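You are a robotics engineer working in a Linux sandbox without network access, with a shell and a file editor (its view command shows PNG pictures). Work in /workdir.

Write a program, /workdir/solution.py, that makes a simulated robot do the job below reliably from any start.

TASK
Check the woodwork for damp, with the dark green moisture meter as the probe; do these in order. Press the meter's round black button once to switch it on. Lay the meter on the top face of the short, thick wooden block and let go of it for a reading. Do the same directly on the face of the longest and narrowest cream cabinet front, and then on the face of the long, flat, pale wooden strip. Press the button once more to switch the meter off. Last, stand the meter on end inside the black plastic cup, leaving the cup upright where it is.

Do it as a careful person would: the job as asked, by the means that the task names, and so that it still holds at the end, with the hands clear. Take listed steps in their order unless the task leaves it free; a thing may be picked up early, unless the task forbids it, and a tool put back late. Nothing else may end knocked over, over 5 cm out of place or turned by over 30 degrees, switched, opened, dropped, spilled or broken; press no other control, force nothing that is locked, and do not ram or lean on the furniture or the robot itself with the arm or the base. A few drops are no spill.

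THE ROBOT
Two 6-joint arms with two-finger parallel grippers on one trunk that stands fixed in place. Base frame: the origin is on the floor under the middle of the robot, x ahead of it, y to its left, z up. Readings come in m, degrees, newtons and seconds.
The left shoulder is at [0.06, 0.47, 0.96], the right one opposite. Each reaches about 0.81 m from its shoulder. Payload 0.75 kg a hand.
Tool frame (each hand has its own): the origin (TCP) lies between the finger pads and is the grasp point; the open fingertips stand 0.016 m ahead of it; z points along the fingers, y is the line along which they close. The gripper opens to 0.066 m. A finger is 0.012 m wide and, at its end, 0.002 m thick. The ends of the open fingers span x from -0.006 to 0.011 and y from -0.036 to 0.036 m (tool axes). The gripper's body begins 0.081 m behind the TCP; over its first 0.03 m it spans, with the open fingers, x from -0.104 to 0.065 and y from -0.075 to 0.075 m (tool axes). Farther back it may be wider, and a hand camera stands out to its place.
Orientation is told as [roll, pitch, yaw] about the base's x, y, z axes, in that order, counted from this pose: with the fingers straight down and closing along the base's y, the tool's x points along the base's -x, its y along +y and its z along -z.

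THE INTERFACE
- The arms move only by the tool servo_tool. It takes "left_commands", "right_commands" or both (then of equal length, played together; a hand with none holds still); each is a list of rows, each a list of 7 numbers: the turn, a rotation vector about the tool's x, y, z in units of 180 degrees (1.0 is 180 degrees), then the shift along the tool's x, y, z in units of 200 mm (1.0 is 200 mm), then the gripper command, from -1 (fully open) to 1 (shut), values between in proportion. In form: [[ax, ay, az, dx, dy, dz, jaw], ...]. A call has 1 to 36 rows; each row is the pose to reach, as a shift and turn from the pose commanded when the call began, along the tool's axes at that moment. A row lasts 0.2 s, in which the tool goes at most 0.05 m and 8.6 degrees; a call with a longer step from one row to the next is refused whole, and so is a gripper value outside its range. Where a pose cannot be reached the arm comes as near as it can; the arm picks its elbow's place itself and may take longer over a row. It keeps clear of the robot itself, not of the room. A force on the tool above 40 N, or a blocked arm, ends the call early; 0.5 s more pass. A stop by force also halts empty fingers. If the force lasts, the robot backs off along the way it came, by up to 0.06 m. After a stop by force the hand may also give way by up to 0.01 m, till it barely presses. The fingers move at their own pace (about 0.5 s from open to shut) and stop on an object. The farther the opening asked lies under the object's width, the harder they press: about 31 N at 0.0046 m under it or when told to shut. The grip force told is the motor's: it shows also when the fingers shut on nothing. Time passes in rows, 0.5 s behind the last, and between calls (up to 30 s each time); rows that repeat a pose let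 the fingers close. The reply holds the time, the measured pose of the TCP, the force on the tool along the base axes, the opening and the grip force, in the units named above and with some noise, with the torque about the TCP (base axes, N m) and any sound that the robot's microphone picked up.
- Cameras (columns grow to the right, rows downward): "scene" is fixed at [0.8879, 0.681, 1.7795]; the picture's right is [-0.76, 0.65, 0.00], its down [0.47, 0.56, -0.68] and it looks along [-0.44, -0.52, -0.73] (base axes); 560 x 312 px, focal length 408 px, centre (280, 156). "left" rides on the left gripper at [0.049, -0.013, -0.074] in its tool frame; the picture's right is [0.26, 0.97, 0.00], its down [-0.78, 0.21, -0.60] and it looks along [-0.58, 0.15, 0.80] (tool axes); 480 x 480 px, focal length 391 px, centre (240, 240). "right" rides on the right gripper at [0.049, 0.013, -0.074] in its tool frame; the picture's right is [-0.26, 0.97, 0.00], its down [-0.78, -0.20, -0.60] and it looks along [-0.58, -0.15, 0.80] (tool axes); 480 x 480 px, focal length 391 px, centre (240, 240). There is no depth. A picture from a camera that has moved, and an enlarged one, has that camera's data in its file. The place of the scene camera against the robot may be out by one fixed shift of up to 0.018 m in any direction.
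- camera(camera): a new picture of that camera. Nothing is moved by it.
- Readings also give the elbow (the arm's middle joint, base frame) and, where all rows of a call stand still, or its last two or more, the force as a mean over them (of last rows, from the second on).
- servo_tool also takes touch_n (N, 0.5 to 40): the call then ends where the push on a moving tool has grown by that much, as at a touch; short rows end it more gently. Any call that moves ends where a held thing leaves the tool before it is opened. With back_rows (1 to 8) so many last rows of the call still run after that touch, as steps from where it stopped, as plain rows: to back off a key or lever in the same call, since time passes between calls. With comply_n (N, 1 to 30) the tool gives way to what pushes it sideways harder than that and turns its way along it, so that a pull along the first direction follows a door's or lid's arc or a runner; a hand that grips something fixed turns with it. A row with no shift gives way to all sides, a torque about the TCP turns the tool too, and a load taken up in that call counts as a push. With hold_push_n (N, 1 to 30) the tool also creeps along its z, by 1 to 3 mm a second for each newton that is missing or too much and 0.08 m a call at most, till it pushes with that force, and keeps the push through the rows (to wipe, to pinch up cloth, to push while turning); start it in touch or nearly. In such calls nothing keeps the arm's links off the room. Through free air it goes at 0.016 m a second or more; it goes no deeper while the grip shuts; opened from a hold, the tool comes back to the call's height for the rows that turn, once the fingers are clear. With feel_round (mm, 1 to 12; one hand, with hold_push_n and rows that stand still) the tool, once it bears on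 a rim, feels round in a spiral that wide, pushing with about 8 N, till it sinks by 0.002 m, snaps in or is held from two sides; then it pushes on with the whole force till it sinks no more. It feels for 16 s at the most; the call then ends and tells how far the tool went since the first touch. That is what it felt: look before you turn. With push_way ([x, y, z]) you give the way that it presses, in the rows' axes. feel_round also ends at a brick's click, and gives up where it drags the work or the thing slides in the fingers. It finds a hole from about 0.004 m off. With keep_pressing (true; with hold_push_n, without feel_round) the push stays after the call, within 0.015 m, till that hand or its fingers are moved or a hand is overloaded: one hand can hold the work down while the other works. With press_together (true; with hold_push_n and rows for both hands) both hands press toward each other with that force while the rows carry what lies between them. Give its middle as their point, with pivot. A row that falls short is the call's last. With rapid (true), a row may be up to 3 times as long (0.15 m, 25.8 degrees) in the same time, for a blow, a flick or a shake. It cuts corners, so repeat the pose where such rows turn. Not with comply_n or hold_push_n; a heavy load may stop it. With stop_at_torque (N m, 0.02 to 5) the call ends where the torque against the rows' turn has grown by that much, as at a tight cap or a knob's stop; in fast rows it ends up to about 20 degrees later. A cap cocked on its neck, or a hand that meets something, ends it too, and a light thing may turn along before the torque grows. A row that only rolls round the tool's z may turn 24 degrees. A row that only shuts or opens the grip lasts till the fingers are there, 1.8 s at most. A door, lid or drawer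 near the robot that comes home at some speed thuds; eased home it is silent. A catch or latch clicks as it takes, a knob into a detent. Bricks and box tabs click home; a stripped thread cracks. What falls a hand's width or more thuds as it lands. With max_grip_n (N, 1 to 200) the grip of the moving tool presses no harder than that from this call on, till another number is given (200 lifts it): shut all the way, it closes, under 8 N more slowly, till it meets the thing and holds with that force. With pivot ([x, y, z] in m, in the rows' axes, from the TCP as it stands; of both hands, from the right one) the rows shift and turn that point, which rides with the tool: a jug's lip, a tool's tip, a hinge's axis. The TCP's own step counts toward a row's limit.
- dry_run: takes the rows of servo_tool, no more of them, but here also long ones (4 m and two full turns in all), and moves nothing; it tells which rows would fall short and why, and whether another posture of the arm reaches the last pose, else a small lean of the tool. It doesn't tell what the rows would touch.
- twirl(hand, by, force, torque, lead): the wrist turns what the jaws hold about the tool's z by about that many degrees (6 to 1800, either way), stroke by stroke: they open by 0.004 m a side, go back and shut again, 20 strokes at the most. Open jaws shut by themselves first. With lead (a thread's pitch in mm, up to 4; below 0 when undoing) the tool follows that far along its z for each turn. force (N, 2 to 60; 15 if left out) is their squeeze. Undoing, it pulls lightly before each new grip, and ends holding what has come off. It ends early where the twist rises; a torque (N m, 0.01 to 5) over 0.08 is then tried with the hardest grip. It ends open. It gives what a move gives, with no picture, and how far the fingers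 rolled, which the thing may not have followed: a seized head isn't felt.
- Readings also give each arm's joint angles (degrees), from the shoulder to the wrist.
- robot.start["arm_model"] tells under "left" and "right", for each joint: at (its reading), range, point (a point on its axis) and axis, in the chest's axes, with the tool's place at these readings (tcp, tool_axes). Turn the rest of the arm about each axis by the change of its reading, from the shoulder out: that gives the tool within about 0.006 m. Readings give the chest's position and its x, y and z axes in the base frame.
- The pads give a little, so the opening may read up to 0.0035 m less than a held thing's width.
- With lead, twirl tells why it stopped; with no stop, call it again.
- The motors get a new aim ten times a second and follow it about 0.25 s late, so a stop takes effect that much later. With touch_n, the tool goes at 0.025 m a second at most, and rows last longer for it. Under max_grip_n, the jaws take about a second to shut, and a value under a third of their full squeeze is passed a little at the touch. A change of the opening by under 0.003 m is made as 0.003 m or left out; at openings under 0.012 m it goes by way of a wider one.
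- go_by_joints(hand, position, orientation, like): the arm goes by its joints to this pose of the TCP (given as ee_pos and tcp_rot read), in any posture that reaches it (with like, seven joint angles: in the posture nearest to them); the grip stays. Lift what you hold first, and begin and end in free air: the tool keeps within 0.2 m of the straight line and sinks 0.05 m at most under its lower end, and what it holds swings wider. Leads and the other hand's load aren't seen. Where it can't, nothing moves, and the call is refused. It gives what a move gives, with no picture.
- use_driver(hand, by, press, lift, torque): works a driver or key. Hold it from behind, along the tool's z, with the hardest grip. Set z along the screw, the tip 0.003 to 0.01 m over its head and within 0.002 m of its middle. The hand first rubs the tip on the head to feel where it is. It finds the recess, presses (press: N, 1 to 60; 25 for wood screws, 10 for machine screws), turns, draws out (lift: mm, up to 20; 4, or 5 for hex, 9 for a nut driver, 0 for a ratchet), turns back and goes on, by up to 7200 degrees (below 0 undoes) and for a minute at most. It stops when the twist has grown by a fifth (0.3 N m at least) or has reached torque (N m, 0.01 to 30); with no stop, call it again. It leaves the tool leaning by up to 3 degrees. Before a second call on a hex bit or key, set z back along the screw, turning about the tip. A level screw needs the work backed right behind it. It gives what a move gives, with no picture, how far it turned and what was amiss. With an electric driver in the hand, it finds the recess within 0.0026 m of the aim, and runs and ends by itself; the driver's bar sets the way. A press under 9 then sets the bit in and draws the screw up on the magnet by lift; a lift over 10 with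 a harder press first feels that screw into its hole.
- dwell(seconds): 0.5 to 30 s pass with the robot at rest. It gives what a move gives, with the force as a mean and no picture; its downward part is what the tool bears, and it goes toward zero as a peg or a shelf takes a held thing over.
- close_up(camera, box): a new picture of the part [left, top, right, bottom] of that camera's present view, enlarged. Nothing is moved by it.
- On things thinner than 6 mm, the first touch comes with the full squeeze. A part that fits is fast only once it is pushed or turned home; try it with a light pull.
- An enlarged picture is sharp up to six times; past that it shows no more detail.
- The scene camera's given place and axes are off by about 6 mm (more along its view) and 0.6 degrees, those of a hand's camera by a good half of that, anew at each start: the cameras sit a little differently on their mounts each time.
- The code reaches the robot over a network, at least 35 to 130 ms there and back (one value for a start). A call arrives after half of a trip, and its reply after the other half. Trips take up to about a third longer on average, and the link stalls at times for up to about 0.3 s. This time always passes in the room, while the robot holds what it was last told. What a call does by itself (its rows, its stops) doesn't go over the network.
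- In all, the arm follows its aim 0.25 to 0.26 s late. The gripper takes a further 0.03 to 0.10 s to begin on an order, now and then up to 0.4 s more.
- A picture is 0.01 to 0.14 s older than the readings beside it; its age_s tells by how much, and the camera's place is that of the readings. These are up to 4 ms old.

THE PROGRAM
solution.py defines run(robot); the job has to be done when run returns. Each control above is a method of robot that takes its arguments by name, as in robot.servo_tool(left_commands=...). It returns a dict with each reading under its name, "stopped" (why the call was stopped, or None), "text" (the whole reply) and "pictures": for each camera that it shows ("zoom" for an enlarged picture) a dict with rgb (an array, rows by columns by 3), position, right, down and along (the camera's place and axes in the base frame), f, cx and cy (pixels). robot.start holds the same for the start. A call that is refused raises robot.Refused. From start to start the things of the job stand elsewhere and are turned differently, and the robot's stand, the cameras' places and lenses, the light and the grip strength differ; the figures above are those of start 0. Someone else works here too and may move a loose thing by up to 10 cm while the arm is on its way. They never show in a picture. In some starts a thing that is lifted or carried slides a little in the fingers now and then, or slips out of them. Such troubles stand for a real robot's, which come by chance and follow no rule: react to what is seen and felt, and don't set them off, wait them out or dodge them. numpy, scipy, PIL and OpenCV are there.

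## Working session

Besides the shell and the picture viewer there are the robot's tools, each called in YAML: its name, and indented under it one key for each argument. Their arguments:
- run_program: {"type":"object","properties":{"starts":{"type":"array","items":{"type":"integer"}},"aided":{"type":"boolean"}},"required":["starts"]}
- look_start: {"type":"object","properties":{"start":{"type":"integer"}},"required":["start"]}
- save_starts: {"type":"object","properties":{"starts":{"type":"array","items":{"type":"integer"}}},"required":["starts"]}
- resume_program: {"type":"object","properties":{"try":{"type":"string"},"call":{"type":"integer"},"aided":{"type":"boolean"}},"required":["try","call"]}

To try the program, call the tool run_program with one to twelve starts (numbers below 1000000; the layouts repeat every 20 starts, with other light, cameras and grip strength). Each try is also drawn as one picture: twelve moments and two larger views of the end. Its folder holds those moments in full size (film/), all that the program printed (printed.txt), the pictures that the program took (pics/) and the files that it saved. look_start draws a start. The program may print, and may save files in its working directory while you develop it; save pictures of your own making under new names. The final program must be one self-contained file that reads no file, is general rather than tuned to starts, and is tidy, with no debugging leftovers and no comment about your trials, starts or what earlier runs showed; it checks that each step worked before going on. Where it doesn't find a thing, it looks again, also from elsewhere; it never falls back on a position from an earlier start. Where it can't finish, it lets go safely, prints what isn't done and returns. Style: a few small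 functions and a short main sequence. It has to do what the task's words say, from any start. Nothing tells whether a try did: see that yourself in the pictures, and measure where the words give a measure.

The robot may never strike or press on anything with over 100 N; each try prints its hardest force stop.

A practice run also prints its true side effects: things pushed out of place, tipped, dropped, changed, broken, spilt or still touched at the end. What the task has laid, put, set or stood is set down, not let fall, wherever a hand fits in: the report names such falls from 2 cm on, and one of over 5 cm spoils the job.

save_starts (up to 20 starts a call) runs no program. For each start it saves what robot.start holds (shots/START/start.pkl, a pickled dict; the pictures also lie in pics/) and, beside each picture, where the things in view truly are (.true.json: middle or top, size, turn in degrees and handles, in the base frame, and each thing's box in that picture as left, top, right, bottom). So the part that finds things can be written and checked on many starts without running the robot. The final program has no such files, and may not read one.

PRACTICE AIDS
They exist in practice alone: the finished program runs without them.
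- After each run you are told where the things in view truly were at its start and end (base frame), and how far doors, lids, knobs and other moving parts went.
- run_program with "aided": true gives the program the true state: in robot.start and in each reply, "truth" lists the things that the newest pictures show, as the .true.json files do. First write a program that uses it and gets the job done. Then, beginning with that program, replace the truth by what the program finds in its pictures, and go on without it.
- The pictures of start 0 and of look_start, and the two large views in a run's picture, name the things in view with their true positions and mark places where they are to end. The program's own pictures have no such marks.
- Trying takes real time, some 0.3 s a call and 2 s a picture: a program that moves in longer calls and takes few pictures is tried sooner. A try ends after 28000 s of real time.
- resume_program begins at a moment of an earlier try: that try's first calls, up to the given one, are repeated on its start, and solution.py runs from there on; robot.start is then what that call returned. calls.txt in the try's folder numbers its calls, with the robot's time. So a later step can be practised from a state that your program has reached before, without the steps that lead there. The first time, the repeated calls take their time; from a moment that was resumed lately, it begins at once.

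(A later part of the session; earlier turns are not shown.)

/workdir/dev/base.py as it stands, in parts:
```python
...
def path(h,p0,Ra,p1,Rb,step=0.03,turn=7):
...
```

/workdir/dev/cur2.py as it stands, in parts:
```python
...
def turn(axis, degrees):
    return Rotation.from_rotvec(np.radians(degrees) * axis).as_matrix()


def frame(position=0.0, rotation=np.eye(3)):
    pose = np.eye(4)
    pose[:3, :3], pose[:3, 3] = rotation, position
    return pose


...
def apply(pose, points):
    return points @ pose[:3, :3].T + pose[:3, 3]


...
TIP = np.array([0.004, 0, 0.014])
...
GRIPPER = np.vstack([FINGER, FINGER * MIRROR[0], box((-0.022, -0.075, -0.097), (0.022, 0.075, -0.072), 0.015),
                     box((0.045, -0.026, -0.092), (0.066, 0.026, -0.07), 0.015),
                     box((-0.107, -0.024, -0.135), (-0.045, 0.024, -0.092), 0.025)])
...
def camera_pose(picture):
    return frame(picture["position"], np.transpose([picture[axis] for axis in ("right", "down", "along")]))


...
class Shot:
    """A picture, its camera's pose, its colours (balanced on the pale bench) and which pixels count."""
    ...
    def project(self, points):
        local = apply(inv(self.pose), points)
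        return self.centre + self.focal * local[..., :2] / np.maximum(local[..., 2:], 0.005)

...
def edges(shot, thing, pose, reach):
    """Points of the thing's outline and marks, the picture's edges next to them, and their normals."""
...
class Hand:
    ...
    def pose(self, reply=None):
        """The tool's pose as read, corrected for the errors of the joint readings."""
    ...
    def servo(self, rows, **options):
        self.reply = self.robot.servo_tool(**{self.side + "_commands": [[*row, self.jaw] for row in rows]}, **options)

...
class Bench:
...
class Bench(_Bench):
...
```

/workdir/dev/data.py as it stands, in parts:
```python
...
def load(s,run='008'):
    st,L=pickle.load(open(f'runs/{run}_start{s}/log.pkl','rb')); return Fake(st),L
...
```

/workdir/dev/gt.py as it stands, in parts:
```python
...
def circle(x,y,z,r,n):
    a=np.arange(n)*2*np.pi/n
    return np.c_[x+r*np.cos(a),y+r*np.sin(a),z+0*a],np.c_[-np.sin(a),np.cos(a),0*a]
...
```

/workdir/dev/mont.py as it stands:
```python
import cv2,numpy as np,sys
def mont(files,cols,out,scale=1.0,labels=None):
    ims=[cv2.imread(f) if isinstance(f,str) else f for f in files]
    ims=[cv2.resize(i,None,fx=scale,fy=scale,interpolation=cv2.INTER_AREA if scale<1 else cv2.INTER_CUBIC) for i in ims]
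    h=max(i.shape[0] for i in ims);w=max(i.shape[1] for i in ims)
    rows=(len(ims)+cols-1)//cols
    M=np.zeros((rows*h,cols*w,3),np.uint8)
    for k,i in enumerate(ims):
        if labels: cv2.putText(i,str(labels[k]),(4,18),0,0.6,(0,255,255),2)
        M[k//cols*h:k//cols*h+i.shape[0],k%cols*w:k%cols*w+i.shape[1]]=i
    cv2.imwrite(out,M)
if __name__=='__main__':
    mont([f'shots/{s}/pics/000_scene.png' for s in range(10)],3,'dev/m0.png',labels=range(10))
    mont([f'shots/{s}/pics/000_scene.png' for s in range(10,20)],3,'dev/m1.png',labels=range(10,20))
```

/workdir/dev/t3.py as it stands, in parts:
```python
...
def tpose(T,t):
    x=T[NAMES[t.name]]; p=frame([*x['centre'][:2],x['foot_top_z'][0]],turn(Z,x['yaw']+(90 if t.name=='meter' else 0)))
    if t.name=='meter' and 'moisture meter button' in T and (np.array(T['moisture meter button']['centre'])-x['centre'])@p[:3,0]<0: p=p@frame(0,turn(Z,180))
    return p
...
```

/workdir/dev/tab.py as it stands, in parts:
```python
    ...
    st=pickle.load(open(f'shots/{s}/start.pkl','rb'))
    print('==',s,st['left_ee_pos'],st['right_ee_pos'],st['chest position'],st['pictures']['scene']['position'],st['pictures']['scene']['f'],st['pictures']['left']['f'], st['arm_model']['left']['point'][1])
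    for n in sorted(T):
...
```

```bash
                raise Mishap(self.reply["stopped"])

    def grip(self, shut):
        self.jaw = 1.0 if shut else -1.0
        self.servo([[0.0] * 6] * 5)

    def holds(self):
        return self.jaw > 0 and self.reply[self.side + "_gripper_width"] > 0.045

    def vantages(self, thing, distance):
        """The poses within reach from which the camera looks down on the thing."""
        views = (frame(apply(thing.pose, thing.height / 2 * Z), turn(Z, azimuth) @ turn(Y, 180 - tilt) @ turn(Z, roll))
                 for tilt in (8, 18, 28, 36) for azimuth in range(0, 360, 30) for roll in range(0, 360, 30))
        poses = [pose for pose in (backed(view, distance) @ inv(self.mount) for view in views) if self.slack(pose) > 0.008]
        if not poses:
            raise Mishap(f"the {thing.name} is out of reach")
        return poses

    def variety(self, poses, count):
        """Some of the poses, as unlike each other as can be."""
        traits = np.array([[*(pose @ self.mount)[:3, 2] * 200, *np.multiply(self.posture(pose)[1:], (0.7, 0.5, 0.7))] for pose in poses])
        chosen = [traits[:, 2].argmin()]
        while len(chosen) < count:
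            chosen.append(cKDTree(traits[chosen]).query(traits)[0].argmax())
        return sorted((poses[i] for i in chosen), key=lambda pose: self.posture(pose)[3])


# ---------------------------------------------------------------- the bench and what is done on it

STAND_OFF, HOVER = 0.09, 0.025


def grips(offsets, leans):
    """(cost, tool pose in the meter's frame) for pinching the meter's sides, so far behind its middle."""
    return [(200 * abs(offset) + 0.03 * lean, frame(0, turn(Z, end)) @ frame([-offset, 0, 0.013], attitude(0, lean)) @ frame(-TIP))
            for offset in offsets for lean in leans for end in (0, 180)]


class Bench:
    def __init__(self, robot):
        self.robot, self.left, self.right = robot, Hand(robot, "left"), Hand(robot, "right")
        self.meter, self.block, self.strip, self.cup, self.front = things()
        self.clutter = np.zeros((0, 3))
        self.held = None  # the meter's pose in the frame of the tool that holds it

    # finding things

    def overview(self):
        picture = self.robot.camera(camera="scene")["pictures"]["scene"]
        return Shot(picture, camera_pose(picture), [apply(hand.pose(), GRIPPER) for hand in (self.left, self.right)])

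    def spot(self, thing, shot):
        """Roughly place a thing anywhere in the work area, from the scene camera."""
        shot.hide([self.strip.hull()] if thing is self.block else [])
        thing.pose = search([shot], thing, WORK_AREA, WORK_RADIUS, 0.005)[0]

    def locate(self, hand, thing):
        """Look at a thing from near by; failing that from farther off, and wherever the scene camera sees its like."""
        tried = []
        for attempt in range(4):
            if attempt > 1:
                self.travel(hand, hand.home)
                self.spot(thing, self.overview().hide(tried))
                tried.append(thing.hull())
            spin = hand.posture(hand.pose())[3]
            poses = hand.vantages(thing, 0.19 + thing.length / 2 + 0.08 * (attempt > 0))
            self.travel(hand, min(poses, key=lambda pose: (pose @ hand.mount)[2, 2] + abs(hand.posture(pose)[3] - spin) / 1000))
            if recognise([hand.shot()], thing, 0.13):
                return
        raise Mishap(f"the {thing.name} is not to be found")

    def views(self, hand, thing):
        """Calibrate a hand on views of a thing and its surroundings, and return them."""
        replies = []
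        for pose in hand.variety(hand.vantages(thing, 0.38), 7):
            hand.go(pose, 0.03)
            replies.append(hand.photograph())
        hand.calibrate(replies)
        return [hand.shot(reply) for reply in replies]

    def survey(self):
        for hand in (self.left, self.right):
            hand.go(hand.home, 0.03)
        overview, known = self.overview(), (self.meter, self.cup, self.strip, self.block)
        for thing in known:
            self.spot(thing, overview)
        self.front.pose = search_lines(overview, self.front, self.strip.pose[:3, 3] - 0.011 * Z, 0.25)
        on_strip = self.front.pose[:3, 3] - self.strip.pose[:3, 3]

        shots = self.views(self.left, self.strip)
        if not recognise(shots, self.strip, 0.1):
            self.locate(self.left, self.strip)
        self.front.pose[:3, 3] = self.strip.pose[:3, 3] + on_strip
        self.front.pose, quality = fit(shots, self.front, [self.front.pose @ frame(0.008 * side * Y) for side in (0, -1, 1)])
        note_pose(self.front, self.front.pose, quality)
        if quality < 0.3:
            raise Mishap("the cabinet front is not to be found")
        self.left.go(self.left.home, 0.03)

        between = Thing("meter", None, [disc(0.01, 0.026)])
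        between.pose = frame(0.6 * self.meter.pose[:3, 3] + 0.4 * self.block.pose[:3, 3])
        shots = self.views(self.right, between)
        for thing in (self.meter, self.block, self.cup):
            if not recognise(shots, thing, 0.13):
                self.locate(self.right, thing)
        middle = np.r_[between.pose[:2, 3], self.meter.pose[2, 3]]
        self.clutter = clutter([shot.hide(thing.hull() for thing in known) for shot in shots], middle)
        for thing in known:
            self.clutter = self.clutter[cKDTree(thing.top()[:, :2]).query(self.clutter[:, :2])[0] > 0.015]

    # choosing poses and ways

    def clearance(self, but=None):
        """A function that tells how near some points come to what stands on the bench."""
        tops = np.vstack([self.clutter] + [thing.top() for thing in (self.block, self.strip, self.cup) if thing is not but])
        filled = np.vstack([tops - depth * Z for depth in np.arange(0, 0.1, 0.008)])
        tree = cKDTree(filled[filled[:, 2] > WORK_AREA[2] - 0.01])
        return lambda points: min(0.03, tree.query(points, distance_upper_bound=0.03)[0].min())

    @staticmethod
    def strain(hand, pose, clearance, load=np.zeros((0, 3))):
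        """The cost of working at a pose: it grows near obstacles and is endless out of reach."""
        slack = min(hand.slack(near) for near in (pose, raised(pose, HOVER), backed(pose, STAND_OFF)))
        if slack < 0.004:
            return np.inf
        room = clearance(np.vstack([load] + [apply(backed(pose, distance), GRIPPER) for distance in (0, 0.025, 0.05)]))
        return max(0, 20 - 1000 * room)**2 / 10 + max(0, 20 - 1000 * slack) / 4

    def plan(self, hand, grips, support, places):
        """The cheapest of the grips together with the cheapest of the places that go with it."""
        around, beside, best = self.clearance(), self.clearance(but=support), (np.inf, None, None)
        for cost, grip in grips:
            cost += 0 if hand.holds() else self.strain(hand, self.meter.pose @ grip, around)
            for extra, place in places:
                if cost + extra < best[0]:
                    strain = self.strain(hand, place @ grip, beside, apply(place, self.meter.body))
                    best = min(best, (cost + extra + strain, grip, place), key=lambda plan: plan[0])
        if best[1] is None:
            raise Mishap(f"the meter or the {support.name} is out of reach")
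        note("plan", hand.side, support.name, round(best[0], 1), "lean", round(np.degrees(np.arccos(-best[1][2, 2]))), "tip", apply(best[1], TIP).round(3), "posture", np.round(hand.posture(best[2] @ best[1]), 2))
        return best[1:]

    def travel(self, hand, goal):
        """Go up, across and down to the goal, no higher than it takes to clear what stands between."""
        start, clearance = hand.pose(), self.clearance()
        body = np.vstack([GRIPPER, apply(self.held, self.meter.body)]) if hand.holds() else GRIPPER
        for height in np.arange(min(start[2, 3], goal[2, 3]), max(start[2, 3], goal[2, 3], 1.1) + 0.01, 0.01):
            ends = [raised(pose, max(0, height - pose[2, 3])) for pose in (start, goal)]
            swept = np.vstack([apply(pose, body) for pose in hand.way(*ends, 0.02)])
            if clearance(swept) > 0.02 and swept[:, 2].min() > WORK_AREA[2] + 0.02:
                break
        pace = 0.02 if hand.holds() else 0.03
        hand.go(ends[0], 0.008, pace=pace)
        hand.go(ends[1], 0.02, pace=pace)
        hand.go(goal, 0.008 if hand.holds() else 0.02, pace=pace)

    # handling the meter

    def approach(self, hand, grip):
        """Stop short of a pose on the meter, and look whether the meter is still there."""
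        expected = self.meter.pose
        self.travel(hand, backed(expected @ grip, STAND_OFF))
        shot = hand.shot()
        if not recognise([shot], self.meter, 0.12) or norm((self.meter.pose - expected)[:3] * [0.1, 0.1, 0, 1]) > 0.025:
            raise Mishap("the meter is not where it was")
        return shot

    def take(self, hand, grip):
        self.approach(hand, grip)
        goal = self.meter.pose @ grip
        hand.go(backed(goal, 0.04), 0.004, pace=0.01)
        hand.go(backed(goal, 0.028), 0.002, pace=0.01)
        note("pre", ((inv(backed(goal, 0.028)) @ hand.pose())[:3, 3] * 1000).round(1))
        hand.go(goal, 0.003, pace=0.005, touch_n=15)
        note("at", ((inv(goal) @ hand.pose())[:3, 3] * 1000).round(1))
        hand.grip(True)
        self.held = inv(hand.pose()) @ self.meter.pose
        self.held[1, 3] = 0
        note("width", hand.reply[hand.side + "_gripper_width"])
        if not hand.holds():
            raise Mishap("the fingers missed the meter")

    def check_hold(self, hand):
        """See how the meter sits in the fingers now."""
        shot, tool = hand.shot(), hand.pose()
        guesses = [tool @ hinge(TIP, Y, tilt) @ self.held @ frame(slide * X) for tilt in (0, -10, 10) for slide in (0, -0.01, 0.01)]
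        pose, quality = fit([shot], self.meter, guesses, PINCHED)
        note("hold", round(quality, 2), ((inv(tool @ self.held) @ pose)[:3, 3] * 1000).round(1), Rotation.from_matrix((inv(tool @ self.held) @ pose)[:3, :3]).as_rotvec(degrees=True).round(1))
        note_pose(self.meter, pose, quality)
        if not hand.holds():
            raise Mishap("the meter slipped from the fingers")
        if quality > 0.5:
            self.held = inv(tool) @ pose
        return shot

    def set_down(self, hand, place, overshoot=0.012):
        """Lower the meter until it bears, let go and draw back."""
        goal = place @ inv(self.held)
        hand.go(raised(goal, max(hand.pose()[2, 3] - goal[2, 3] - 0.01, 0.012)), 0.002, pace=0.01)
        for _ in range(3):
            hand.move(raised(goal, -overshoot), 0.004, touch_n=10)
            above = hand.pose()[2, 3] - goal[2, 3]
            note("down", ((hand.pose() - goal)[:3, 3] * 1000).round(1), bool(hand.reply["stopped"]), hand.reply[hand.side + "_force"])
            if not hand.holds() or above < 0.006:
                break
        if not hand.holds() or abs(above) > 0.011:
            raise Mishap("the meter did not come to rest where it should")
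        self.meter.pose = hand.pose() @ self.held
        self.let_go(hand)

    @staticmethod
    def let_go(hand):
        hand.grip(False)
        hand.go(backed(hand.pose(), STAND_OFF), 0.02, pace=0.01)

    def recover(self, hand):
        """After a mishap: put the meter back if it is still held, and get the open hand clear."""
        try:
            if hand.holds():
                self.travel(hand, raised(self.meter.pose @ inv(self.held), HOVER))
                self.set_down(hand, self.meter.pose)
        except Mishap:
            if hand.holds():
                hand.move(raised(hand.pose(), -0.2), 0.005, touch_n=10)
                hand.grip(False)
        hand.move(raised(hand.pose(), 0.06), 0.01)
        hand.grip(False)

    def carry(self, hand, support, places, grips, hover=HOVER):
        """Bring the meter over one of the places on a support, which may be moved meanwhile; returns that place."""
        self.locate(hand, self.meter)
        if support.colour:
            self.locate(hand, support)
            before, clarity = search([self.overview()], support, support.pose[:3, 3], 0.04)
        grip, place = self.plan(hand, grips, support, places())
        self.take(hand, grip)
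        for _ in range(3):
            self.travel(hand, raised(place @ inv(self.held), hover))
            if not support.colour:
                return place
            now, score = search([self.overview()], support, before[:3, 3], 0.12)
            note("watch", support.name, round(clarity, 2), round(score, 2), ((now - before)[:2, 3] * 1000).round(), round(abs(now[:3, 0] @ before[:3, 0]), 2))
            turned = support is not self.cup and abs(now[:3, 0] @ before[:3, 0]) < 0.96
            if score < 0.6 * clarity or gap(now, before) < 0.012 and not turned:
                return place
            support.pose, before = frame(support.pose[:3, 3] + (now - before)[:3, 3], now[:3, :3]), now
            place = self.plan(hand, [(0, inv(self.held))], support, places())[1]
        raise Mishap(f"the {support.name} does not stay put")

    # the steps

    def switch(self, hand, on):
        self.locate(hand, self.meter)
        around = self.clearance()
        presses = [(0.2 * lean, frame(BUTTON, attitude(heading, lean)) @ frame([-0.007, 0, -0.016]))
                   for lean in (0, 15, 30) for heading in range(0, 360, 30)]
        press = min(presses, key=lambda pair: pair[0] + self.strain(hand, self.meter.pose @ pair[1], around)
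                    + abs(hand.posture(self.meter.pose @ pair[1])[3]) / 100)[1]
        if display_lit(self.approach(hand, press), self.meter) == on:
            return
        goal = self.meter.pose @ press
        hand.grip(True)
        hand.go(raised(goal, 0.025), 0.004, pace=0.01)
        hand.go(raised(goal, 0.01), 0.002, pace=0.005)
        for _ in range(3):
            hand.move(raised(goal, -0.012), 0.002, touch_n=10)
            note("press", ((hand.pose() - goal)[:3, 3] * 1000).round(1), hand.reply.get("heard"), hand.reply[hand.side + "_force"])
            if "click" in str(hand.reply.get("heard")):
                break
        hand.go(raised(goal, 0.03), 0.008, pace=0.01)
        hand.grip(False)
        if display_lit(self.approach(hand, press), self.meter) != on:
            raise Mishap("the display did not change")

    def lay(self, hand, support, places):
        """Lay the meter on a support, leave it for a reading and see that it lies there."""
        place = self.carry(hand, support, places, grips((0, -0.012, 0.012, -0.024, 0.024), (0, 10, 20, 28, 36, 45)))
        self.check_hold(hand)
        self.set_down(hand, place)
        self.robot.dwell(seconds=2)
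        if not recognise([hand.shot()], self.meter, 0.06):
            self.locate(hand, self.meter)
        miss = (self.meter.pose - place)[:3, 3]
        note("laid", (miss * 1000).round(1))
        if norm(miss[:2]) > 0.018 or abs(miss[2]) > 0.01:
            raise Mishap(f"the meter does not lie well on the {support.name}")

    def stow(self, hand):
        """Stand the meter in the cup and see that both stand."""
        depth = self.cup.height + HOVER
        self.carry(hand, self.cup, self.in_cup, grips((0.038,), (35, 40, 45)), depth)
        shot = self.check_hold(hand).hide([apply(hand.pose() @ self.held, self.meter.body)])
        if not recognise([shot], self.cup, 0.05):
            raise Mishap("the cup does not show under the meter")
        now = hand.pose() @ self.held
        place = min((pose for _, pose in self.in_cup()), key=lambda pose: norm((pose - now)[:3, :3]))
        hand.go(raised(place @ inv(self.held), depth - 0.01), 0.002, pace=0.01)
        hand.go(raised(place @ inv(self.held), 0.06), 0.003, pace=0.005, touch_n=10)
        self.set_down(hand, place, 0.002)
        shot, cup = hand.shot(), self.cup.pose
        pose, quality = fit([shot], self.meter, [self.meter.pose], TILTED)
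        note_pose(self.meter, pose, quality)
        green = sample(shot.colours["green"], shot.project(self.meter.hull()[self.meter.hull()[:, 2] > cup[2, 3] + self.cup.height].mean(axis=0))[None, None])
        note("green", green, recognise([shot.hide([self.meter.hull()])], self.cup, 0.03), gap(cup, self.cup.pose))

    # where the meter may go, as (cost, pose)

    def shared(self, pose):
        """A cost that is least where both hands reach."""
        return 100 * max(norm(pose[:3, 3] - hand.shoulder) for hand in (self.left, self.right)), pose

    def on_block(self):
        return [(130 * abs(x) + 4 * abs(np.sin(np.radians(yaw))), self.block.pose @ frame([x, 0, self.block.height], turn(Z, yaw)))
                for x in (0, -0.015, 0.015) for yaw in range(0, 360, 15)]

    def on_frame(self):
        return [self.shared(self.front.pose @ frame([x, y, self.front.height], turn(Z, yaw)))
                for x in np.arange(-0.3, 0.31, 0.02) for y in (-0.0875, 0.0875) for yaw in (0, 180)]

    def on_panel(self):
        return [(30 * abs(x), self.front.pose @ frame([x, 0, 0.011], turn(Z, yaw)))
                for x in np.arange(-0.24, 0.25, 0.02) for yaw in (0, 180)]

    def on_strip(self):
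        return [self.shared(self.strip.pose @ frame([x, 0, self.strip.height], turn(Z, yaw)))
                for x in np.arange(-0.075, 0.08, 0.015) for yaw in (0, 180)]

    def in_cup(self):
        middle = self.cup.pose[:3, 3] + (self.meter.length / 2 + 0.004) * Z
        return [(0, frame(middle, turn(Z, yaw) @ turn(Y, pitch)) @ frame(-self.meter.height / 2 * Z))
                for yaw in range(0, 360, 10) for pitch in (-90, 90)]


def persist(bench, hand, step, *arguments):
    """Try a step until it has worked; tells the last mishap if it never does."""
    for _ in range(5):
        try:
            return step(*arguments)
        except (Mishap, bench.robot.Refused) as mishap:
            trouble = str(mishap)
            note("MISHAP", trouble)
            bench.recover(hand)
    return trouble


def run(robot):
    bench = Bench(robot)
    left, right = bench.left, bench.right
    steps = [("finding the things", right, bench.survey),
             ("switching the meter on", right, bench.switch, right, True),
             ("the reading on the block", right, bench.lay, right, bench.block, bench.on_block),
             ("the reading on the cabinet front", right, bench.lay, right, bench.front, bench.on_frame),
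             ("the reading on its panel", left, bench.lay, left, bench.front, bench.on_panel),
             ("the reading on the strip", left, bench.lay, left, bench.strip, bench.on_strip),
             ("switching the meter off", right, bench.switch, right, False),
             ("standing the meter in the cup", right, bench.stow, right)]
    for number, (name, hand, *step) in enumerate(steps):
        note("==", name)
        trouble = persist(bench, hand, *step)
        if trouble or number + 1 == len(steps) or steps[number + 1][1] is not hand:
            bench.travel(hand, hand.home)
        if trouble:
            print(f"Stopped: {trouble}. Not done: {', '.join(left_over[0] for left_over in steps[number:])}.")
            return
E
cat > dev/tail.py <<'E'


# ---- development only
import pickle as _pk, time as _tm
np.set_printoptions(linewidth=200, suppress=True)
_S = {"truth": {}, "log": [], "notes": [], "t": 0}
_NAMES = {"meter": "moisture meter", "block": "glued corner block", "strip": "maple stile", "cup": "black plastic cup", "cabinet front": "narrow cabinet front"}
def note(*a):
    line = f"[{len(_S['log'])} {_S['t']:.0f}s] " + " ".join(str(x) for x in a)
    _S["notes"].append(line)
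    if a[0] in ("MISHAP",): print(line[:160])
def note_pose(thing, pose, q):
    t = _S["truth"].get(_NAMES[thing.name]); mid = apply(pose, thing.height / 2 * Z)
    yaw = np.degrees(np.arctan2(pose[1, 0], pose[0, 0]))
    s = f"{thing.name} q {q:.2f} at {mid.round(3)} yaw {yaw:.0f}"
    if t: s += f" err {((mid - t['centre']) * 1000).round(1)} {(yaw - t['yaw'] + 45) % 90 - 45:.1f} tilt {t.get('tilt')}"
    note("   ", s)
class _Rec:
    def __init__(s, r): s.r, s.start, s.Refused = r, r.start, r.Refused
    def __getattr__(s, name):
        def f(**k):
            out = getattr(s.r, name)(**k)
            if out.get("truth"): _S["truth"] = {t["name"]: t for t in out["truth"]}
            _S["t"] = out.get("t", _S["t"])
            keep = dict(out); keep["pictures"] = {c: {**p, "rgb": cv2.imencode(".png", p["rgb"])[1]} for c, p in (out.get("pictures") or {}).items()}
            _S["log"].append((name, k, keep))
            if out.get("stopped") and "as much as was asked" not in out["stopped"]: note("STOP", out["stopped"][:100])
            if out.get("heard"): note("heard", out["heard"])
            return out
        return f
_run, _Bench = run, Bench
class Bench(_Bench):
    def __init__(s, r): super().__init__(r); _S["bench"] = s
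def run(robot):
    t0 = _tm.process_time()
    try: _run(_Rec(robot))
    finally:
        b = _S.get("bench"); note("cpu", round(_tm.process_time() - t0))
        open("notes.txt", "w").write("\n".join(_S["notes"]) + "\n")
        _pk.dump((robot.start, _S["log"], {h.side: (h.errors, h.mount) for h in (b.left, b.right)}, b.clutter), open("log.pkl", "wb"))
E
cat > dev/build.py <<'E'
import sys,re
s=open('dev/src.py').read()
if 'final' in sys.argv:
    s=''.join(l for l in s.splitlines(True) if not re.match(r'\s*note(_pose)?\(',l))
    open('solution.py','w').write(s)
else:
    s+=open('dev/tail.py').read()
    open('solution.py','w').write(s); open('dev/cur2.py','w').write(s)
E
python3 dev/build.py; cat > dev/t14.py <<'E'
import sys,time,pickle; sys.path.insert(0,'dev')
from cur2 import *
from data import *
NAMES=dict(meter='moisture meter',block='glued corner block',strip='maple stile',cup='black plastic cup')
for s in range(20):
    st=pickle.load(open(f'shots/{s}/start.pkl','rb')); T=truth(s); b=Bench(Fake(st)); p=st['pictures']['scene']
    sh=Shot(p,camera_pose(p),[apply(h.pose(),GRIPPER) for h in (b.left,b.right)]); out=''
    for t in (b.meter,b.cup,b.strip,b.block):
        b.spot(t,sh); out+=f' {t.name} {((t.pose[:2,3]-T[NAMES[t.name]]["centre"][:2])*1000).round()}'
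    print(s,out)
E
python3 dev/t14.py
```

```text
000_left.json
000_left.png
000_right.json
000_right.png
000_scene.json
000_scene.png
003_scene.json
003_scene.png
1 1.8 s servo_tool
2 3.7 s servo_tool
3 3.7 s camera
4 9.8 s servo_tool
5 10.9 s dwell
6 11.1 s camera
7 14.0 s servo_tool
8 15.1 s dwell
9 15.1 s camera
10 17.1 s servo_tool
11 18.2 s dwell
12 18.3 s camera
/dev/vda        252G  2.0G   80G   3% /
0  meter [-17.  -9.] cup [-10.   9.] strip [-18.   5.] block [-17.  -5.]
1  meter [ -3. -13.] cup [  0. -36.] strip [ -8. -15.] block [ -1. -13.]
2  meter [1. 2.] cup [25. 19.] strip [2. 5.] block [-6.  3.]
3  meter [-10. -11.] cup [-5. -6.] strip [-8.  0.] block [-10.   0.]
4  meter [23. -9.] cup [35.  3.] strip [22. -1.] block [18. -8.]
5  meter [  4. -21.] cup [15. -6.] strip [  2. -15.] block [  7. -23.]
6  meter [-19.   9.] cup [-10. -16.] strip [-18.  15.] block [-8. 13.]
7  meter [4. 5.] cup [ 25. -21.] strip [ 7. -5.] block [-1. 15.]
8  meter [-15. -13.] cup [ 25. -36.] strip [ -3. -20.] block [-16.  -5.]
9  meter [14. -7.] cup [ 40. -26.] strip [ 17. -15.] block [10. -6.]
10  meter [ 8. -8.] cup [15.  4.] strip [ 7. -5.] block [  1. -11.]
11  meter [12. 10.] cup [40. 13.] strip [12.  4.] block [-3.  8.]
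12  meter [ 1. -7.] cup [0. 9.] strip [-3. -5.] block [-3.  7.]
13  meter [-10. -13.] cup [-10.   9.] strip [-13.   0.] block [-15.  -2.]
14  meter [-6.  2.] cup [40. -7.] strip [ 2. -1.] block [-9.  1.]
15  meter [  7. -22.] cup [10. 24.] strip [ 2. -5.] block [ -8. -15.]
16  meter [-14.  -1.] cup [ 5. -6.] strip [-13.   0.] block [-14.  -6.]
17  meter [-19.  -8.] cup [25. 24.] strip [-3. 15.] block [-9. -1.]
18  meter [ -1. -10.] cup [  5. -31.] strip [ -3. -15.] block [-3. -6.]
19  meter [-21.  -4.] cup [-10.  34.] strip [-18.   5.] block [-24.  -1.]
```

run_program:
  starts: [0,21]
  aided: true

```text
start 0: the program ran to its end; ended at 245 s after 128 calls; force stops 0; side effects: none; picture: runs/009_start0/film.png
truly, at the start (base frame, m): moisture meter button middle [0.445, -0.248, 0.889], slid to -0.0 (shut 0.0, open 0.004); moisture meter middle [0.457, -0.256, 0.871], turned -123.0 degrees; glued corner block middle [0.682, -0.27, 0.877], turned -12.0 degrees; narrow cabinet front middle [0.405, 0.228, 0.848], turned 88.0 degrees; maple stile middle [0.418, 0.08, 0.859], turned 89.0 degrees; black plastic cup middle [0.555, -0.129, 0.887], turned 90.0 degrees; right hinge arm middle [0.316, -0.289, 0.89], turned to -0.0 degrees (shut 0.0, open 80.0); short cabinet front middle [0.471, 0.142, 0.829], turned 89.0 degrees
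truly, at the end (base frame, m): moisture meter button middle [0.443, -0.249, 0.889], slid to -0.0 (shut 0.0, open 0.004); moisture meter middle [0.455, -0.257, 0.871], turned -123.0 degrees; glued corner block middle [0.682, -0.27, 0.877], turned -12.0 degrees; narrow cabinet front middle [0.405, 0.228, 0.848], turned 88.0 degrees; maple stile middle [0.418, 0.08, 0.859], turned 89.0 degrees; black plastic cup middle [0.555, -0.129, 0.887], turned 90.0 degrees; right hinge arm middle [0.316, -0.289, 0.89], turned to -0.0 degrees (shut 0.0, open 80.0); left hinge arm middle [0.32, -0.67, 0.89], turned to -0.0 degrees (shut 0.0, open 80.0); plain cabinet front middle [0.526, -0.505, 0.829], turned 89.0 degrees; hinged cabinet front middle [0.553, -0.485, 0.85], turned 91.0 degrees
truly, parts that move: moisture meter button slides from 0 (shut) to 4 (open) mm: -0 at the start, -0 to 3.9 on the way, -0 at the end; right hinge arm turns from 0 (shut) to 80 (open) degrees: -0 at the start, -0 to -0 on the way, -0 at the end; left hinge arm turns from 0 (shut) to 80 (open) degrees: -0 at the start, -0 to -0 on the way, -0 at the end
[73 156s] MISHAP the meter is not where it was
[86 176s] MISHAP the meter is not where it was
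[99 197s] MISHAP the meter is not where it was
[112 217s] MISHAP the meter is not where it was
[125 237s] MISHAP the meter is not where it was
Stopped: the meter is not where it was. Not done: the reading on the block, the reading on the cabinet front, the reading on its panel, the reading on the strip, switching the meter off, standing the meter in the cup.

start 21: the program ran to its end; ended at 282 s after 155 calls; force stops 0; side effects: none; picture: runs/009_start21/film.png
truly, at the start (base frame, m): moisture meter button middle [0.409, -0.375, 0.889], slid to -0.0 (shut 0.0, open 0.004); moisture meter middle [0.423, -0.377, 0.871], turned -97.0 degrees; glued corner block middle [0.681, -0.377, 0.877], turned -21.0 degrees; narrow cabinet front middle [0.405, 0.078, 0.848], turned 88.0 degrees; maple stile middle [0.418, -0.07, 0.859], turned 89.0 degrees; black plastic cup middle [0.555, -0.279, 0.887], turned 90.0 degrees; right hinge arm middle [0.316, -0.439, 0.89], turned to -0.0 degrees (shut 0.0, open 80.0); hinged cabinet front middle [0.553, -0.635, 0.85], turned 91.0 degrees
truly, at the end (base frame, m): moisture meter button middle [0.696, -0.381, 0.927], slid to -0.0 (shut 0.0, open 0.004); moisture meter middle [0.682, -0.376, 0.909], turned 69.0 degrees; glued corner block middle [0.681, -0.377, 0.877], turned -21.0 degrees; narrow cabinet front middle [0.405, 0.078, 0.848], turned 88.0 degrees; maple stile middle [0.418, -0.07, 0.859], turned 89.0 degrees; black plastic cup middle [0.555, -0.279, 0.887], turned 90.0 degrees; right hinge arm middle [0.316, -0.439, 0.89], turned to -0.0 degrees (shut 0.0, open 80.0); left hinge arm middle [0.32, -0.82, 0.89], turned to -0.0 degrees (shut 0.0, open 80.0)
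truly, parts that move: moisture meter button slides from 0 (shut) to 4 (open) mm: -0 at the start, -0 to 4 on the way, -0 at the end; right hinge arm turns from 0 (shut) to 80 (open) degrees: -0 at the start, -0 to -0 on the way, -0 at the end; left hinge arm turns from 0 (shut) to 80 (open) degrees: -0 at the start, -0 to -0 on the way, -0 at the end
[110 205s] MISHAP the meter is not where it was
[118 220s] MISHAP the meter is not where it was
[126 234s] MISHAP the meter is not where it was
[134 249s] MISHAP the meter is not where it was
[151 273s] MISHAP stopped in row 5 (right hand): the force on the tool changed by as much as was asked; the commanded pose now lies on the row's line, as far al
Stopped: stopped in row 5 (right hand): the force on the tool changed by as much as was asked; the commanded pose now lies on the row's line, as far along as the tool got. Not done: the reading on the cabinet front, the reading on its panel, the reading on the strip, switching the meter off, standing the meter in the cup.
```

```bash
cd /workdir; head -50 runs/009_start0/notes.txt | cut -c1-190; echo; cat runs/009_start21/notes.txt | cut -c1-190
```

```text
[0 0s] == finding the things
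[24 45s] cal left 217 [-3.  2. -4.  8. 19. 37. -2.  3. -1.]
[24 45s] rec strip [0.8  0.3  0.37]
[24 45s]     strip q 0.83 at [0.417 0.079 0.858] yaw 89 err [-0.8 -1.3 -0.9] -0.1 tilt 0
[24 45s]     cabinet front q 0.86 at [0.404 0.226 0.847] yaw 89 err [-1.2 -1.8 -1.2] 0.5 tilt 0
[46 96s] cal right 311 [-13.   3.  -3.  36.  22.  20.  -3.   5.  -0.]
[46 96s] rec meter [0.54 0.2  0.33]
[46 96s]     meter q 0.77 at [ 0.452 -0.254  0.868] yaw 148 err [-4.7  1.6 -2.6] 0.9 tilt 0
[46 96s] rec block [0.36 0.18 0.18]
[46 96s]     block q 0.92 at [ 0.678 -0.27   0.875] yaw 168 err [-3.6  0.  -1.6] 0.2 tilt 0
[46 96s] rec cup [0.52 0.49 0.29]
[46 96s]     cup q 0.69 at [ 0.551 -0.128  0.866] yaw 15 err [ -3.8   1.2 -21.4] 15.2 tilt 0
[46 96s] == switching the meter on
[49 116s] rec meter [0.53 0.44 0.4 ]
[49 116s]     meter q 0.84 at [ 0.454 -0.254  0.874] yaw 147 err [-3.4  2.2  2.8] -0.2 tilt 0
[52 123s] rec meter [0.44 0.37 0.33]
[52 123s]     meter q 0.87 at [ 0.452 -0.255  0.871] yaw 148 err [-5.4  0.6 -0.1] 0.7 tilt 0
[52 123s] display 0.96
[57 133s] heard click
[57 133s] press [-0.6 -0.4 -3.9] click [-6.9, -4.6, -2.3]
[63 140s] rec meter [0.46 0.52 0.32]
[63 140s]     meter q 0.88 at [ 0.449 -0.256  0.872] yaw 148 err [-5.8  1.   1.5] 1.1 tilt 0
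[63 140s] display 0.23
[63 140s] == the reading on the block
[66 144s] rec meter [0.46 0.43 0.34]
[66 144s]     meter q 0.80 at [ 0.45  -0.256  0.872] yaw 147 err [-4.7  0.9  1.1] -0.0 tilt 0
[69 150s] rec block [0.75 0.68 0.58]
[69 150s]     block q 0.99 at [ 0.678 -0.27   0.876] yaw 169 err [-3.9  0.4 -1.5] 0.6 tilt 0
[70 150s] plan right block 1.1 lean 36 tip [0.    0.    0.013] posture [  0.56 -25.66  52.43  46.53]
[73 156s] rec meter [0.22 0.32 0.04]
[73 156s]     meter q 0.65 at [ 0.465 -0.276  0.839] yaw -35 err [ 10.3 -19.3 -31.6] -2.1 tilt 0
[73 156s] MISHAP the meter is not where it was
[79 166s] rec meter [0.42 0.28 0.46]
[79 166s]     meter q 0.90 at [ 0.451 -0.255  0.87 ] yaw 147 err [-4.2  2.1 -0.9] 0.2 tilt 0
[82 170s] rec block [0.78 0.68 0.59]
[82 170s]     block q 0.97 at [ 0.678 -0.27   0.876] yaw 169 err [-3.8  0.4 -1.4] 0.5 tilt 0
[83 170s] plan right block 1.1 lean 36 tip [0.    0.    0.013] posture [  0.56 -25.67  52.51  46.56]
[86 176s] rec meter [0.24 0.33 0.04]
[86 176s]     meter q 0.67 at [ 0.465 -0.276  0.841] yaw -35 err [  9.8 -18.8 -30.1] -1.9 tilt 0
[86 176s] MISHAP the meter is not where it was
[92 186s] rec meter [0.44 0.28 0.46]
[92 186s]     meter q 0.96 at [ 0.45  -0.254  0.866] yaw 148 err [-4.8  2.6 -4.7] 1.1 tilt 0
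[95 191s] rec block [0.77 0.68 0.6 ]
[95 191s]     block q 0.98 at [ 0.678 -0.27   0.876] yaw 168 err [-4.   0.1 -1.4] 0.5 tilt 0
[96 191s] plan right block 1.1 lean 36 tip [0.    0.    0.013] posture [  0.56 -25.7   52.45  46.62]
[99 197s] rec meter [0.25 0.34 0.07]
[99 197s]     meter q 0.66 at [ 0.473 -0.284  0.834] yaw 143 err [ 17.9 -26.9 -37.1] -4.2 tilt 0
[99 197s] MISHAP the meter is not where it was
[105 207s] rec meter [0.38 0.31 0.44]
[105 207s]     meter q 0.90 at [ 0.45  -0.255  0.868] yaw 148 err [-5.   2.2 -2.8] 0.7 tilt 0

[0 0s] == finding the things
[24 38s] cal left 180 [ -5.   6. -14.  15.  58. -19.  -5.   0.   0.]
[24 38s] rec strip [0.85 0.4  0.48]
[24 38s]     strip q 0.87 at [ 0.409 -0.078  0.859] yaw 89 err [-8.9 -7.9 -0.5] -0.1 tilt 0
[24 38s]     cabinet front q 0.75 at [0.396 0.069 0.847] yaw 88 err [-9.4 -9.4 -0.7] 0.4 tilt 0
[46 88s] cal right 294 [ 36.  -3.   7. -96. -29.   4.  -0.   3.   0.]
[46 88s] rec meter [0.57 0.18 0.32]
[46 88s]     meter q 0.83 at [ 0.423 -0.379  0.871] yaw 173 err [ 0.5 -1.5 -0.1] -0.1 tilt 0
[46 88s] rec block [0.69 0.29 0.42]
[46 88s]     block q 0.96 at [ 0.683 -0.378  0.876] yaw 159 err [ 2.  -1.3 -0.7] 0.1 tilt 0
[46 88s] rec cup [0.57 0.46 0.27]
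[46 88s]     cup q 0.61 at [ 0.555 -0.282  0.891] yaw -165 err [-0.4 -3.3  3.6] 15.4 tilt 0
[46 88s] == switching the meter on
[49 108s] rec meter [0.49 0.51 0.36]
[49 108s]     meter q 0.86 at [ 0.424 -0.378  0.872] yaw 173 err [ 1.5 -1.4  0.5] -0.0 tilt 0
[52 115s] rec meter [0.54 0.45 0.35]
[52 115s]     meter q 0.94 at [ 0.425 -0.379  0.869] yaw 174 err [ 1.8 -2.3 -1.8] 0.5 tilt 0
[52 115s] display 0.99
[59 126s] heard click
[59 126s] press [-0.2  1.2 -2.5] click [-1.7, 0.6, -0.5]
[65 132s] rec meter [0.48 0.42 0.32]
[65 132s]     meter q 0.97 at [ 0.422 -0.38   0.869] yaw 173 err [ 2.5 -3.  -1.8] 0.4 tilt 0
[65 132s] display 0.28
[65 132s] == the reading on the block
[68 136s] rec meter [0.49 0.47 0.35]
[68 136s]     meter q 0.80 at [ 0.422 -0.38   0.873] yaw 173 err [ 2.1 -2.8  2.2] -0.4 tilt 0
[71 142s] rec block [0.81 0.63 0.62]
[71 142s]     block q 0.96 at [ 0.683 -0.378  0.877] yaw 159 err [ 2.1 -0.6  0.1] 0.0 tilt 0
[72 142s] plan right block 4.0 lean 28 tip [0.    0.    0.013] posture [  0.57 -17.73  60.49  40.09]
[76 153s] rec meter [0.43 0.39 0.18]
[76 153s]     meter q 0.94 at [ 0.422 -0.379  0.869] yaw 174 err [ 2.1 -2.4 -2.2] 0.5 tilt 0
[82 160s] pre [ 0.8  0.  -0.4]
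[86 164s] at [0.6 0.8 3. ]
[87 166s] width 0.0546
[94 181s] watch block 0.58 0.58 [0. 4.] 1.0
[96 182s] hold 0.89 [-2.3  0.2  2.5] [0.6 0.  0.3]
[96 182s]     meter q 0.89 at [ 0.679 -0.374  0.935] yaw -20 err [ 2.4 -0.9 -0.8] 0.6 tilt 1
[99 186s] down [ 1.   1.  -0.1] True [-22.2, -4.7, -4.6]
[104 194s] rec meter [0.41 0.34 0.15]
[104 194s]     meter q 0.73 at [ 0.686 -0.377  0.906] yaw -21 err [ 3.7 -1.4 -2.9] 0.3 tilt 0
[104 194s] laid [ 2.5  0.1 -2.9]
[104 194s] == the reading on the cabinet front
[107 199s] rec meter [0.63 0.45 0.48]
[107 199s]     meter q 0.83 at [ 0.685 -0.378  0.912] yaw -21 err [ 3.  -2.   2.5] 0.0 tilt 0
[107 199s] plan right cabinet front 63.0 lean 20 tip [0.    0.    0.013] posture [  0.49  12.52  50.1  -35.7 ]
[110 205s] rec meter [0.46 0.54 0.26]
[110 205s]     meter q 0.66 at [ 0.694 -0.38   0.903] yaw 158 err [11.6 -4.1 -6.3] -0.8 tilt 0
[110 205s] MISHAP the meter is not where it was
[115 214s] rec meter [0.64 0.43 0.51]
[115 214s]     meter q 0.78 at [ 0.685 -0.378  0.912] yaw -21 err [ 3.1 -1.8  2.9] 0.1 tilt 0
[115 214s] plan right cabinet front 62.8 lean 20 tip [0.    0.    0.013] posture [  0.49  12.52  50.1  -35.7 ]
[118 220s] rec meter [0.46 0.53 0.26]
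[118 220s]     meter q 0.65 at [ 0.694 -0.38   0.903] yaw 159 err [11.5 -4.4 -6.5] -0.4 tilt 0
[118 220s] MISHAP the meter is not where it was
[123 229s] rec meter [0.64 0.43 0.52]
[123 229s]     meter q 0.79 at [ 0.685 -0.378  0.912] yaw -21 err [ 3.3 -2.   2.9] -0.1 tilt 0
[123 229s] plan right cabinet front 62.7 lean 20 tip [0.    0.    0.013] posture [  0.49  12.52  50.1  -35.7 ]
[126 234s] rec meter [0.46 0.52 0.26]
[126 234s]     meter q 0.68 at [ 0.691 -0.38   0.905] yaw 159 err [ 9.4 -3.8 -3.8] 0.0 tilt 0
[126 234s] MISHAP the meter is not where it was
[131 244s] rec meter [0.63 0.45 0.49]
[131 244s]     meter q 0.83 at [ 0.685 -0.378  0.912] yaw -21 err [ 3.  -2.1  2.9] -0.1 tilt 0
[131 244s] plan right cabinet front 62.7 lean 20 tip [0.    0.    0.013] posture [  0.49  12.52  50.1  -35.7 ]
[134 249s] rec meter [0.46 0.52 0.25]
[134 249s]     meter q 0.68 at [ 0.693 -0.379  0.911] yaw 158 err [10.6 -3.1  2.4] -0.9 tilt 0
[134 249s] MISHAP the meter is not where it was
[139 258s] rec meter [0.59 0.51 0.48]
[139 258s]     meter q 0.81 at [ 0.685 -0.377  0.906] yaw -21 err [ 2.9 -0.9 -2.5] 0.0 tilt 0
[139 258s] plan right cabinet front 70.2 lean 20 tip [0.    0.    0.013] posture [  0.49  12.52  50.1  -35.7 ]
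[143 264s] rec meter [0.52 0.43 0.27]
[143 264s]     meter q 0.87 at [ 0.686 -0.378  0.905] yaw -20 err [ 3.6 -1.7 -4.2] 0.9 tilt 0
[150 272s] pre [ 0.7 -0.5  3. ]
[151 273s] MISHAP stopped in row 5 (right hand): the force on the tool changed by as much as was asked; the commanded pose now lies on the row's line, as far along as the tool got
[155 282s] cpu 45
```

```bash
cd /workdir; cat > dev/rl.py <<'E'
import sys,time,pickle,glob; sys.path.insert(0,'dev')
import cur2
from cur2 import *
from mont import mont
NAMES=cur2._NAMES
class Fake:
    def __init__(s,start): s.start=start
class Run:
    def __init__(s,name):
        s.start,s.log,cal,clut=pickle.load(open(f'runs/{name}/log.pkl','rb')); s.b=Bench(Fake(s.start)); s.b.clutter=clut
        s.h={'left':s.b.left,'right':s.b.right}
        for k,h in s.h.items(): h.errors,h.mount=cal[k]
    def reply(s,n):
        "call number n (1-based) merged with the last readings"
        r=dict(s.log[n-1][2]); r['pictures']={c:{**p,'rgb':cv2.imdecode(p['rgb'],1)} for c,p in r['pictures'].items()}
        k=n-1
        while 'left_ee_pos' not in s.log[k][2]: k-=1
        return {**s.log[k][2],**r}
    def side(s,n): return list(s.log[n-1][2]['pictures'])[0]
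    def shot(s,n):
        r=s.reply(n); c=s.side(n)
        if c=='scene':
            p=r['pictures'][c]; return Shot(p,camera_pose(p),[apply(h.pose(r),GRIPPER) for h in s.h.values()])
        return s.h[c].shot(r)
    def truth(s,n):
        T={}
        for k in range(n):
            T.update({t['name']:t for t in s.log[k][2].get('truth') or []})
        return T
    def tpose(s,n,t):
        T=s.truth(n); x=T[NAMES[t.name]]; p=frame([*x['centre'][:2],x['foot_top_z'][0]],turn(Z,x['yaw']+(90 if t.name=='meter' else 0)))
        if t.name=='meter' and 'moisture meter button' in T and (np.array(T['moisture meter button']['centre'])-x['centre'])@p[:3,0]<0: p=p@frame(0,turn(Z,180))
        return p
    def pics(s): return [n+1 for n,l in enumerate(s.log) if l[0]=='camera']
    def calls(s,a,b,side):
        for n in range(a,b+1):
            name,k,r=s.log[n-1]
            if side+'_ee_pos' not in r: print(n,name); continue
            rows=k.get(side+'_commands'); p=s.h[side].pose(r)
            print(n,name,len(rows) if rows else '',(np.array(rows[-1][3:6])*200).round(1) if rows else '',{a:b for a,b in k.items() if 'commands' not in a},'tip',(apply(p,TIP)*1000).round(1),'F',r[side+'_force'],r[side+'_gripper_width'],(r['stopped'] or '')[:70],r.get('heard') or '')
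def draw(shot,ts=(),gain=1):
    im=cv2.cvtColor(np.clip(shot.image*gain,0,255).astype('u1'),cv2.COLOR_RGB2BGR); im[shot.seen==0]//=2
    for k,(t,p) in enumerate(ts):
        P,U,N=edges(shot,t,p,2)
        for u in shot.project(apply(p,P)): cv2.circle(im,tuple(np.round((u-.5)*8).astype(int)),7,[(0,0,255),(0,255,255),(255,255,0)][k%3],-1,cv2.LINE_AA,3)
    return im
E
python3 - <<'E'
import sys; sys.path.insert(0,'dev')
from rl import *
a,b=Run('009_start0'),Run('009_start21')
ims=[]
for r,n in ((a,73),(b,76),(b,96),(b,104),(b,110),(b,143)):
    m=r.b.meter; ims.append(draw(r.shot(n),[(m,r.tpose(n,m))],1.3))
mont(ims,3,'dev/o.png')
b.calls(73,104,'right'); b.calls(143,153,'right')
E
```

```text
73 servo_tool 20 [-29.4 -95.7 -16.8] {} tip [ 567.4 -385.7  966.5] F [25.2, -1.6, 2.3] 0.0654  
74 servo_tool 20 [86.1 45.  29.6] {} tip [ 470.7 -386.2  947.5] F [19.0, 1.4, -0.2] 0.0654  
75 dwell   {'seconds': 0.5} tip [ 470.2 -386.2  947.6] F [17.7, 2.1, -0.9] 0.0654  
76 camera
77 servo_tool 6 [-6.4 -1.1 52.3] {} tip [ 437.9 -379.6  907.1] F [19.4, 2.2, -0.2] 0.0654  
78 servo_tool 1 [4.1 1.7 1.2] {} tip [ 437.9 -379.2  907.3] F [-7.5, -0.3, -3.7] 0.0654  
79 servo_tool 1 [4.2 1.9 1.4] {} tip [ 439.7 -380.2  908.6] F [-13.2, -1.9, -2.4] 0.0654  
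80 servo_tool 1 [3.2 1.2 3.4] {} tip [ 442.2 -380.6  906.1] F [-18.5, -1.9, -2.5] 0.0654  
81 servo_tool 2 [-0.2  1.1 14.4] {} tip [ 437.5 -381.4  895.1] F [6.4, 0.9, 3.3] 0.0654  
82 servo_tool 1 [-1.3 -0.3  2.4] {} tip [ 436.  -381.   893.5] F [6.5, 1.0, 3.8] 0.0654  
83 servo_tool 6 [-0.8  0.  28.4] {'touch_n': 15} tip [ 420.4 -377.9  866. ] F [10.3, 1.2, 1.2] 0.0654  
84 servo_tool 1 [ 0.2  1.3 -3.3] {'touch_n': 15} tip [ 419.8 -377.9  866. ] F [-1.7, -0.1, -2.8] 0.0654  
85 servo_tool 1 [ 0.7  1.2 -3.5] {'touch_n': 15} tip [ 420.7 -379.1  865.9] F [10.2, 2.3, -1.8] 0.0654  
86 servo_tool 1 [-0.3  0.1 -3.2] {'touch_n': 15} tip [ 421.  -380.1  865.9] F [2.2, 1.5, -5.6] 0.0654  
87 servo_tool 5 [0. 0. 0.] {} tip [ 421.5 -380.5  866.4] F [-0.3, 1.1, -0.3] 0.0546  
88 servo_tool 7 [ -61.6    0.7 -114.5] {} tip [ 427.1 -389.8  990.1] F [-0.6, 0.8, -9.1] 0.0546  
89 servo_tool 1 [-9.2 -8.3 -2.2] {} tip [ 424.  -382.7  999. ] F [6.4, 1.0, -6.2] 0.0546  
90 servo_tool 21 [114.1 -20.1 -58.8] {} tip [ 551.9 -385.  1014.4] F [-22.1, -4.6, -8.6] 0.0546  
91 servo_tool 20 [ -38.8 -117.5    1.1] {} tip [ 680.2 -376.3 1014.8] F [-28.7, -6.3, -9.4] 0.0546  
92 servo_tool 5 [36.6 -2.3 74.8] {} tip [ 683.2 -368.1  930.2] F [12.2, 1.9, 3.5] 0.0546  
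93 servo_tool 1 [-4.  -8.9  0.5] {} tip [ 681.8 -374.7  930. ] F [-22.8, -5.0, -6.7] 0.0546  
94 camera
95 dwell   {'seconds': 0.5} tip [ 681.9 -375.   930.3] F [-19.9, -4.1, -5.2] 0.0546  
96 camera
97 servo_tool 2 [ 0.5 -2.  11.1] {} tip [ 683.5 -377.4  923. ] F [-24.9, -4.1, -4.1] 0.0546  
98 servo_tool 1 [-0.9 -0.4  3.6] {} tip [ 686.3 -379.2  919.6] F [-25.3, -5.9, -3.0] 0.0546  
99 servo_tool 7 [13.7  0.3 23.8] {'touch_n': 10} tip [ 686.8 -377.7  904.1] F [-22.2, -4.7, -4.6] 0.0546 stopped in row 7 (right hand): the force on the tool changed by as muc 
100 servo_tool 5 [0. 0. 0.] {} tip [ 686.6 -378.2  905.2] F [-18.9, -3.8, -3.9] 0.0654  
101 servo_tool 9 [  0.  -0. -90.] {} tip [ 654.  -372.4  972.6] F [23.1, 4.3, 1.4] 0.0654  
102 dwell   {'seconds': 2} tip [ 653.5 -372.1  973.4] F [21.6, 5.0, 0.6] 0.0654  
103 dwell   {'seconds': 0.5} tip [ 653.3 -372.   973.5] F [20.8, 3.8, 1.0] 0.0654  
104 camera
143 camera
144 servo_tool 6 [ 0.8 -2.8 55.9] {} tip [ 670.3 -365.1  941.1] F [5.3, 0.6, 6.9] 0.0654  
145 servo_tool 1 [-5.2 -6.7  0.6] {} tip [ 671.2 -374.2  937. ] F [-30.0, -5.3, -6.7] 0.0654  
146 servo_tool 1 [-2.7  1.6 -4.8] {} tip [ 672.8 -373.7  939.7] F [-27.7, -5.1, -6.9] 0.0654  
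147 servo_tool 1 [-0.6  0.7  9.4] {} tip [ 675.3 -373.4  933.3] F [-28.2, -4.8, -4.4] 0.0654  
148 servo_tool 1 [-0.7 -0.6  2.6] {} tip [ 679.2 -374.3  931.9] F [11.4, 2.2, 5.8] 0.0654  
149 servo_tool 1 [ 2.4 -0.9 -0.1] {} tip [ 677.6 -374.8  928.8] F [7.8, 0.3, 3.5] 0.0654  
150 servo_tool 1 [ 0.2  0.1 -2.6] {} tip [ 676.8 -375.   928. ] F [8.9, 1.5, 2.5] 0.0654  
151 servo_tool 6 [-0.7  0.5 25. ] {'touch_n': 15} tip [ 678.5 -375.   921.4] F [13.8, 2.1, 1.1] 0.0654 stopped in row 5 (right hand): the force on the tool changed by as muc 
152 servo_tool 6 [-15.2  -3.8 -58.3] {} tip [ 671.6 -381.4  990. ] F [-10.9, -1.1, 0.0] 0.0654  
153 servo_tool 5 [0. 0. 0.] {} tip [ 671.6 -381.5  990.1] F [-9.5, -1.0, -1.5] 0.0654  
```

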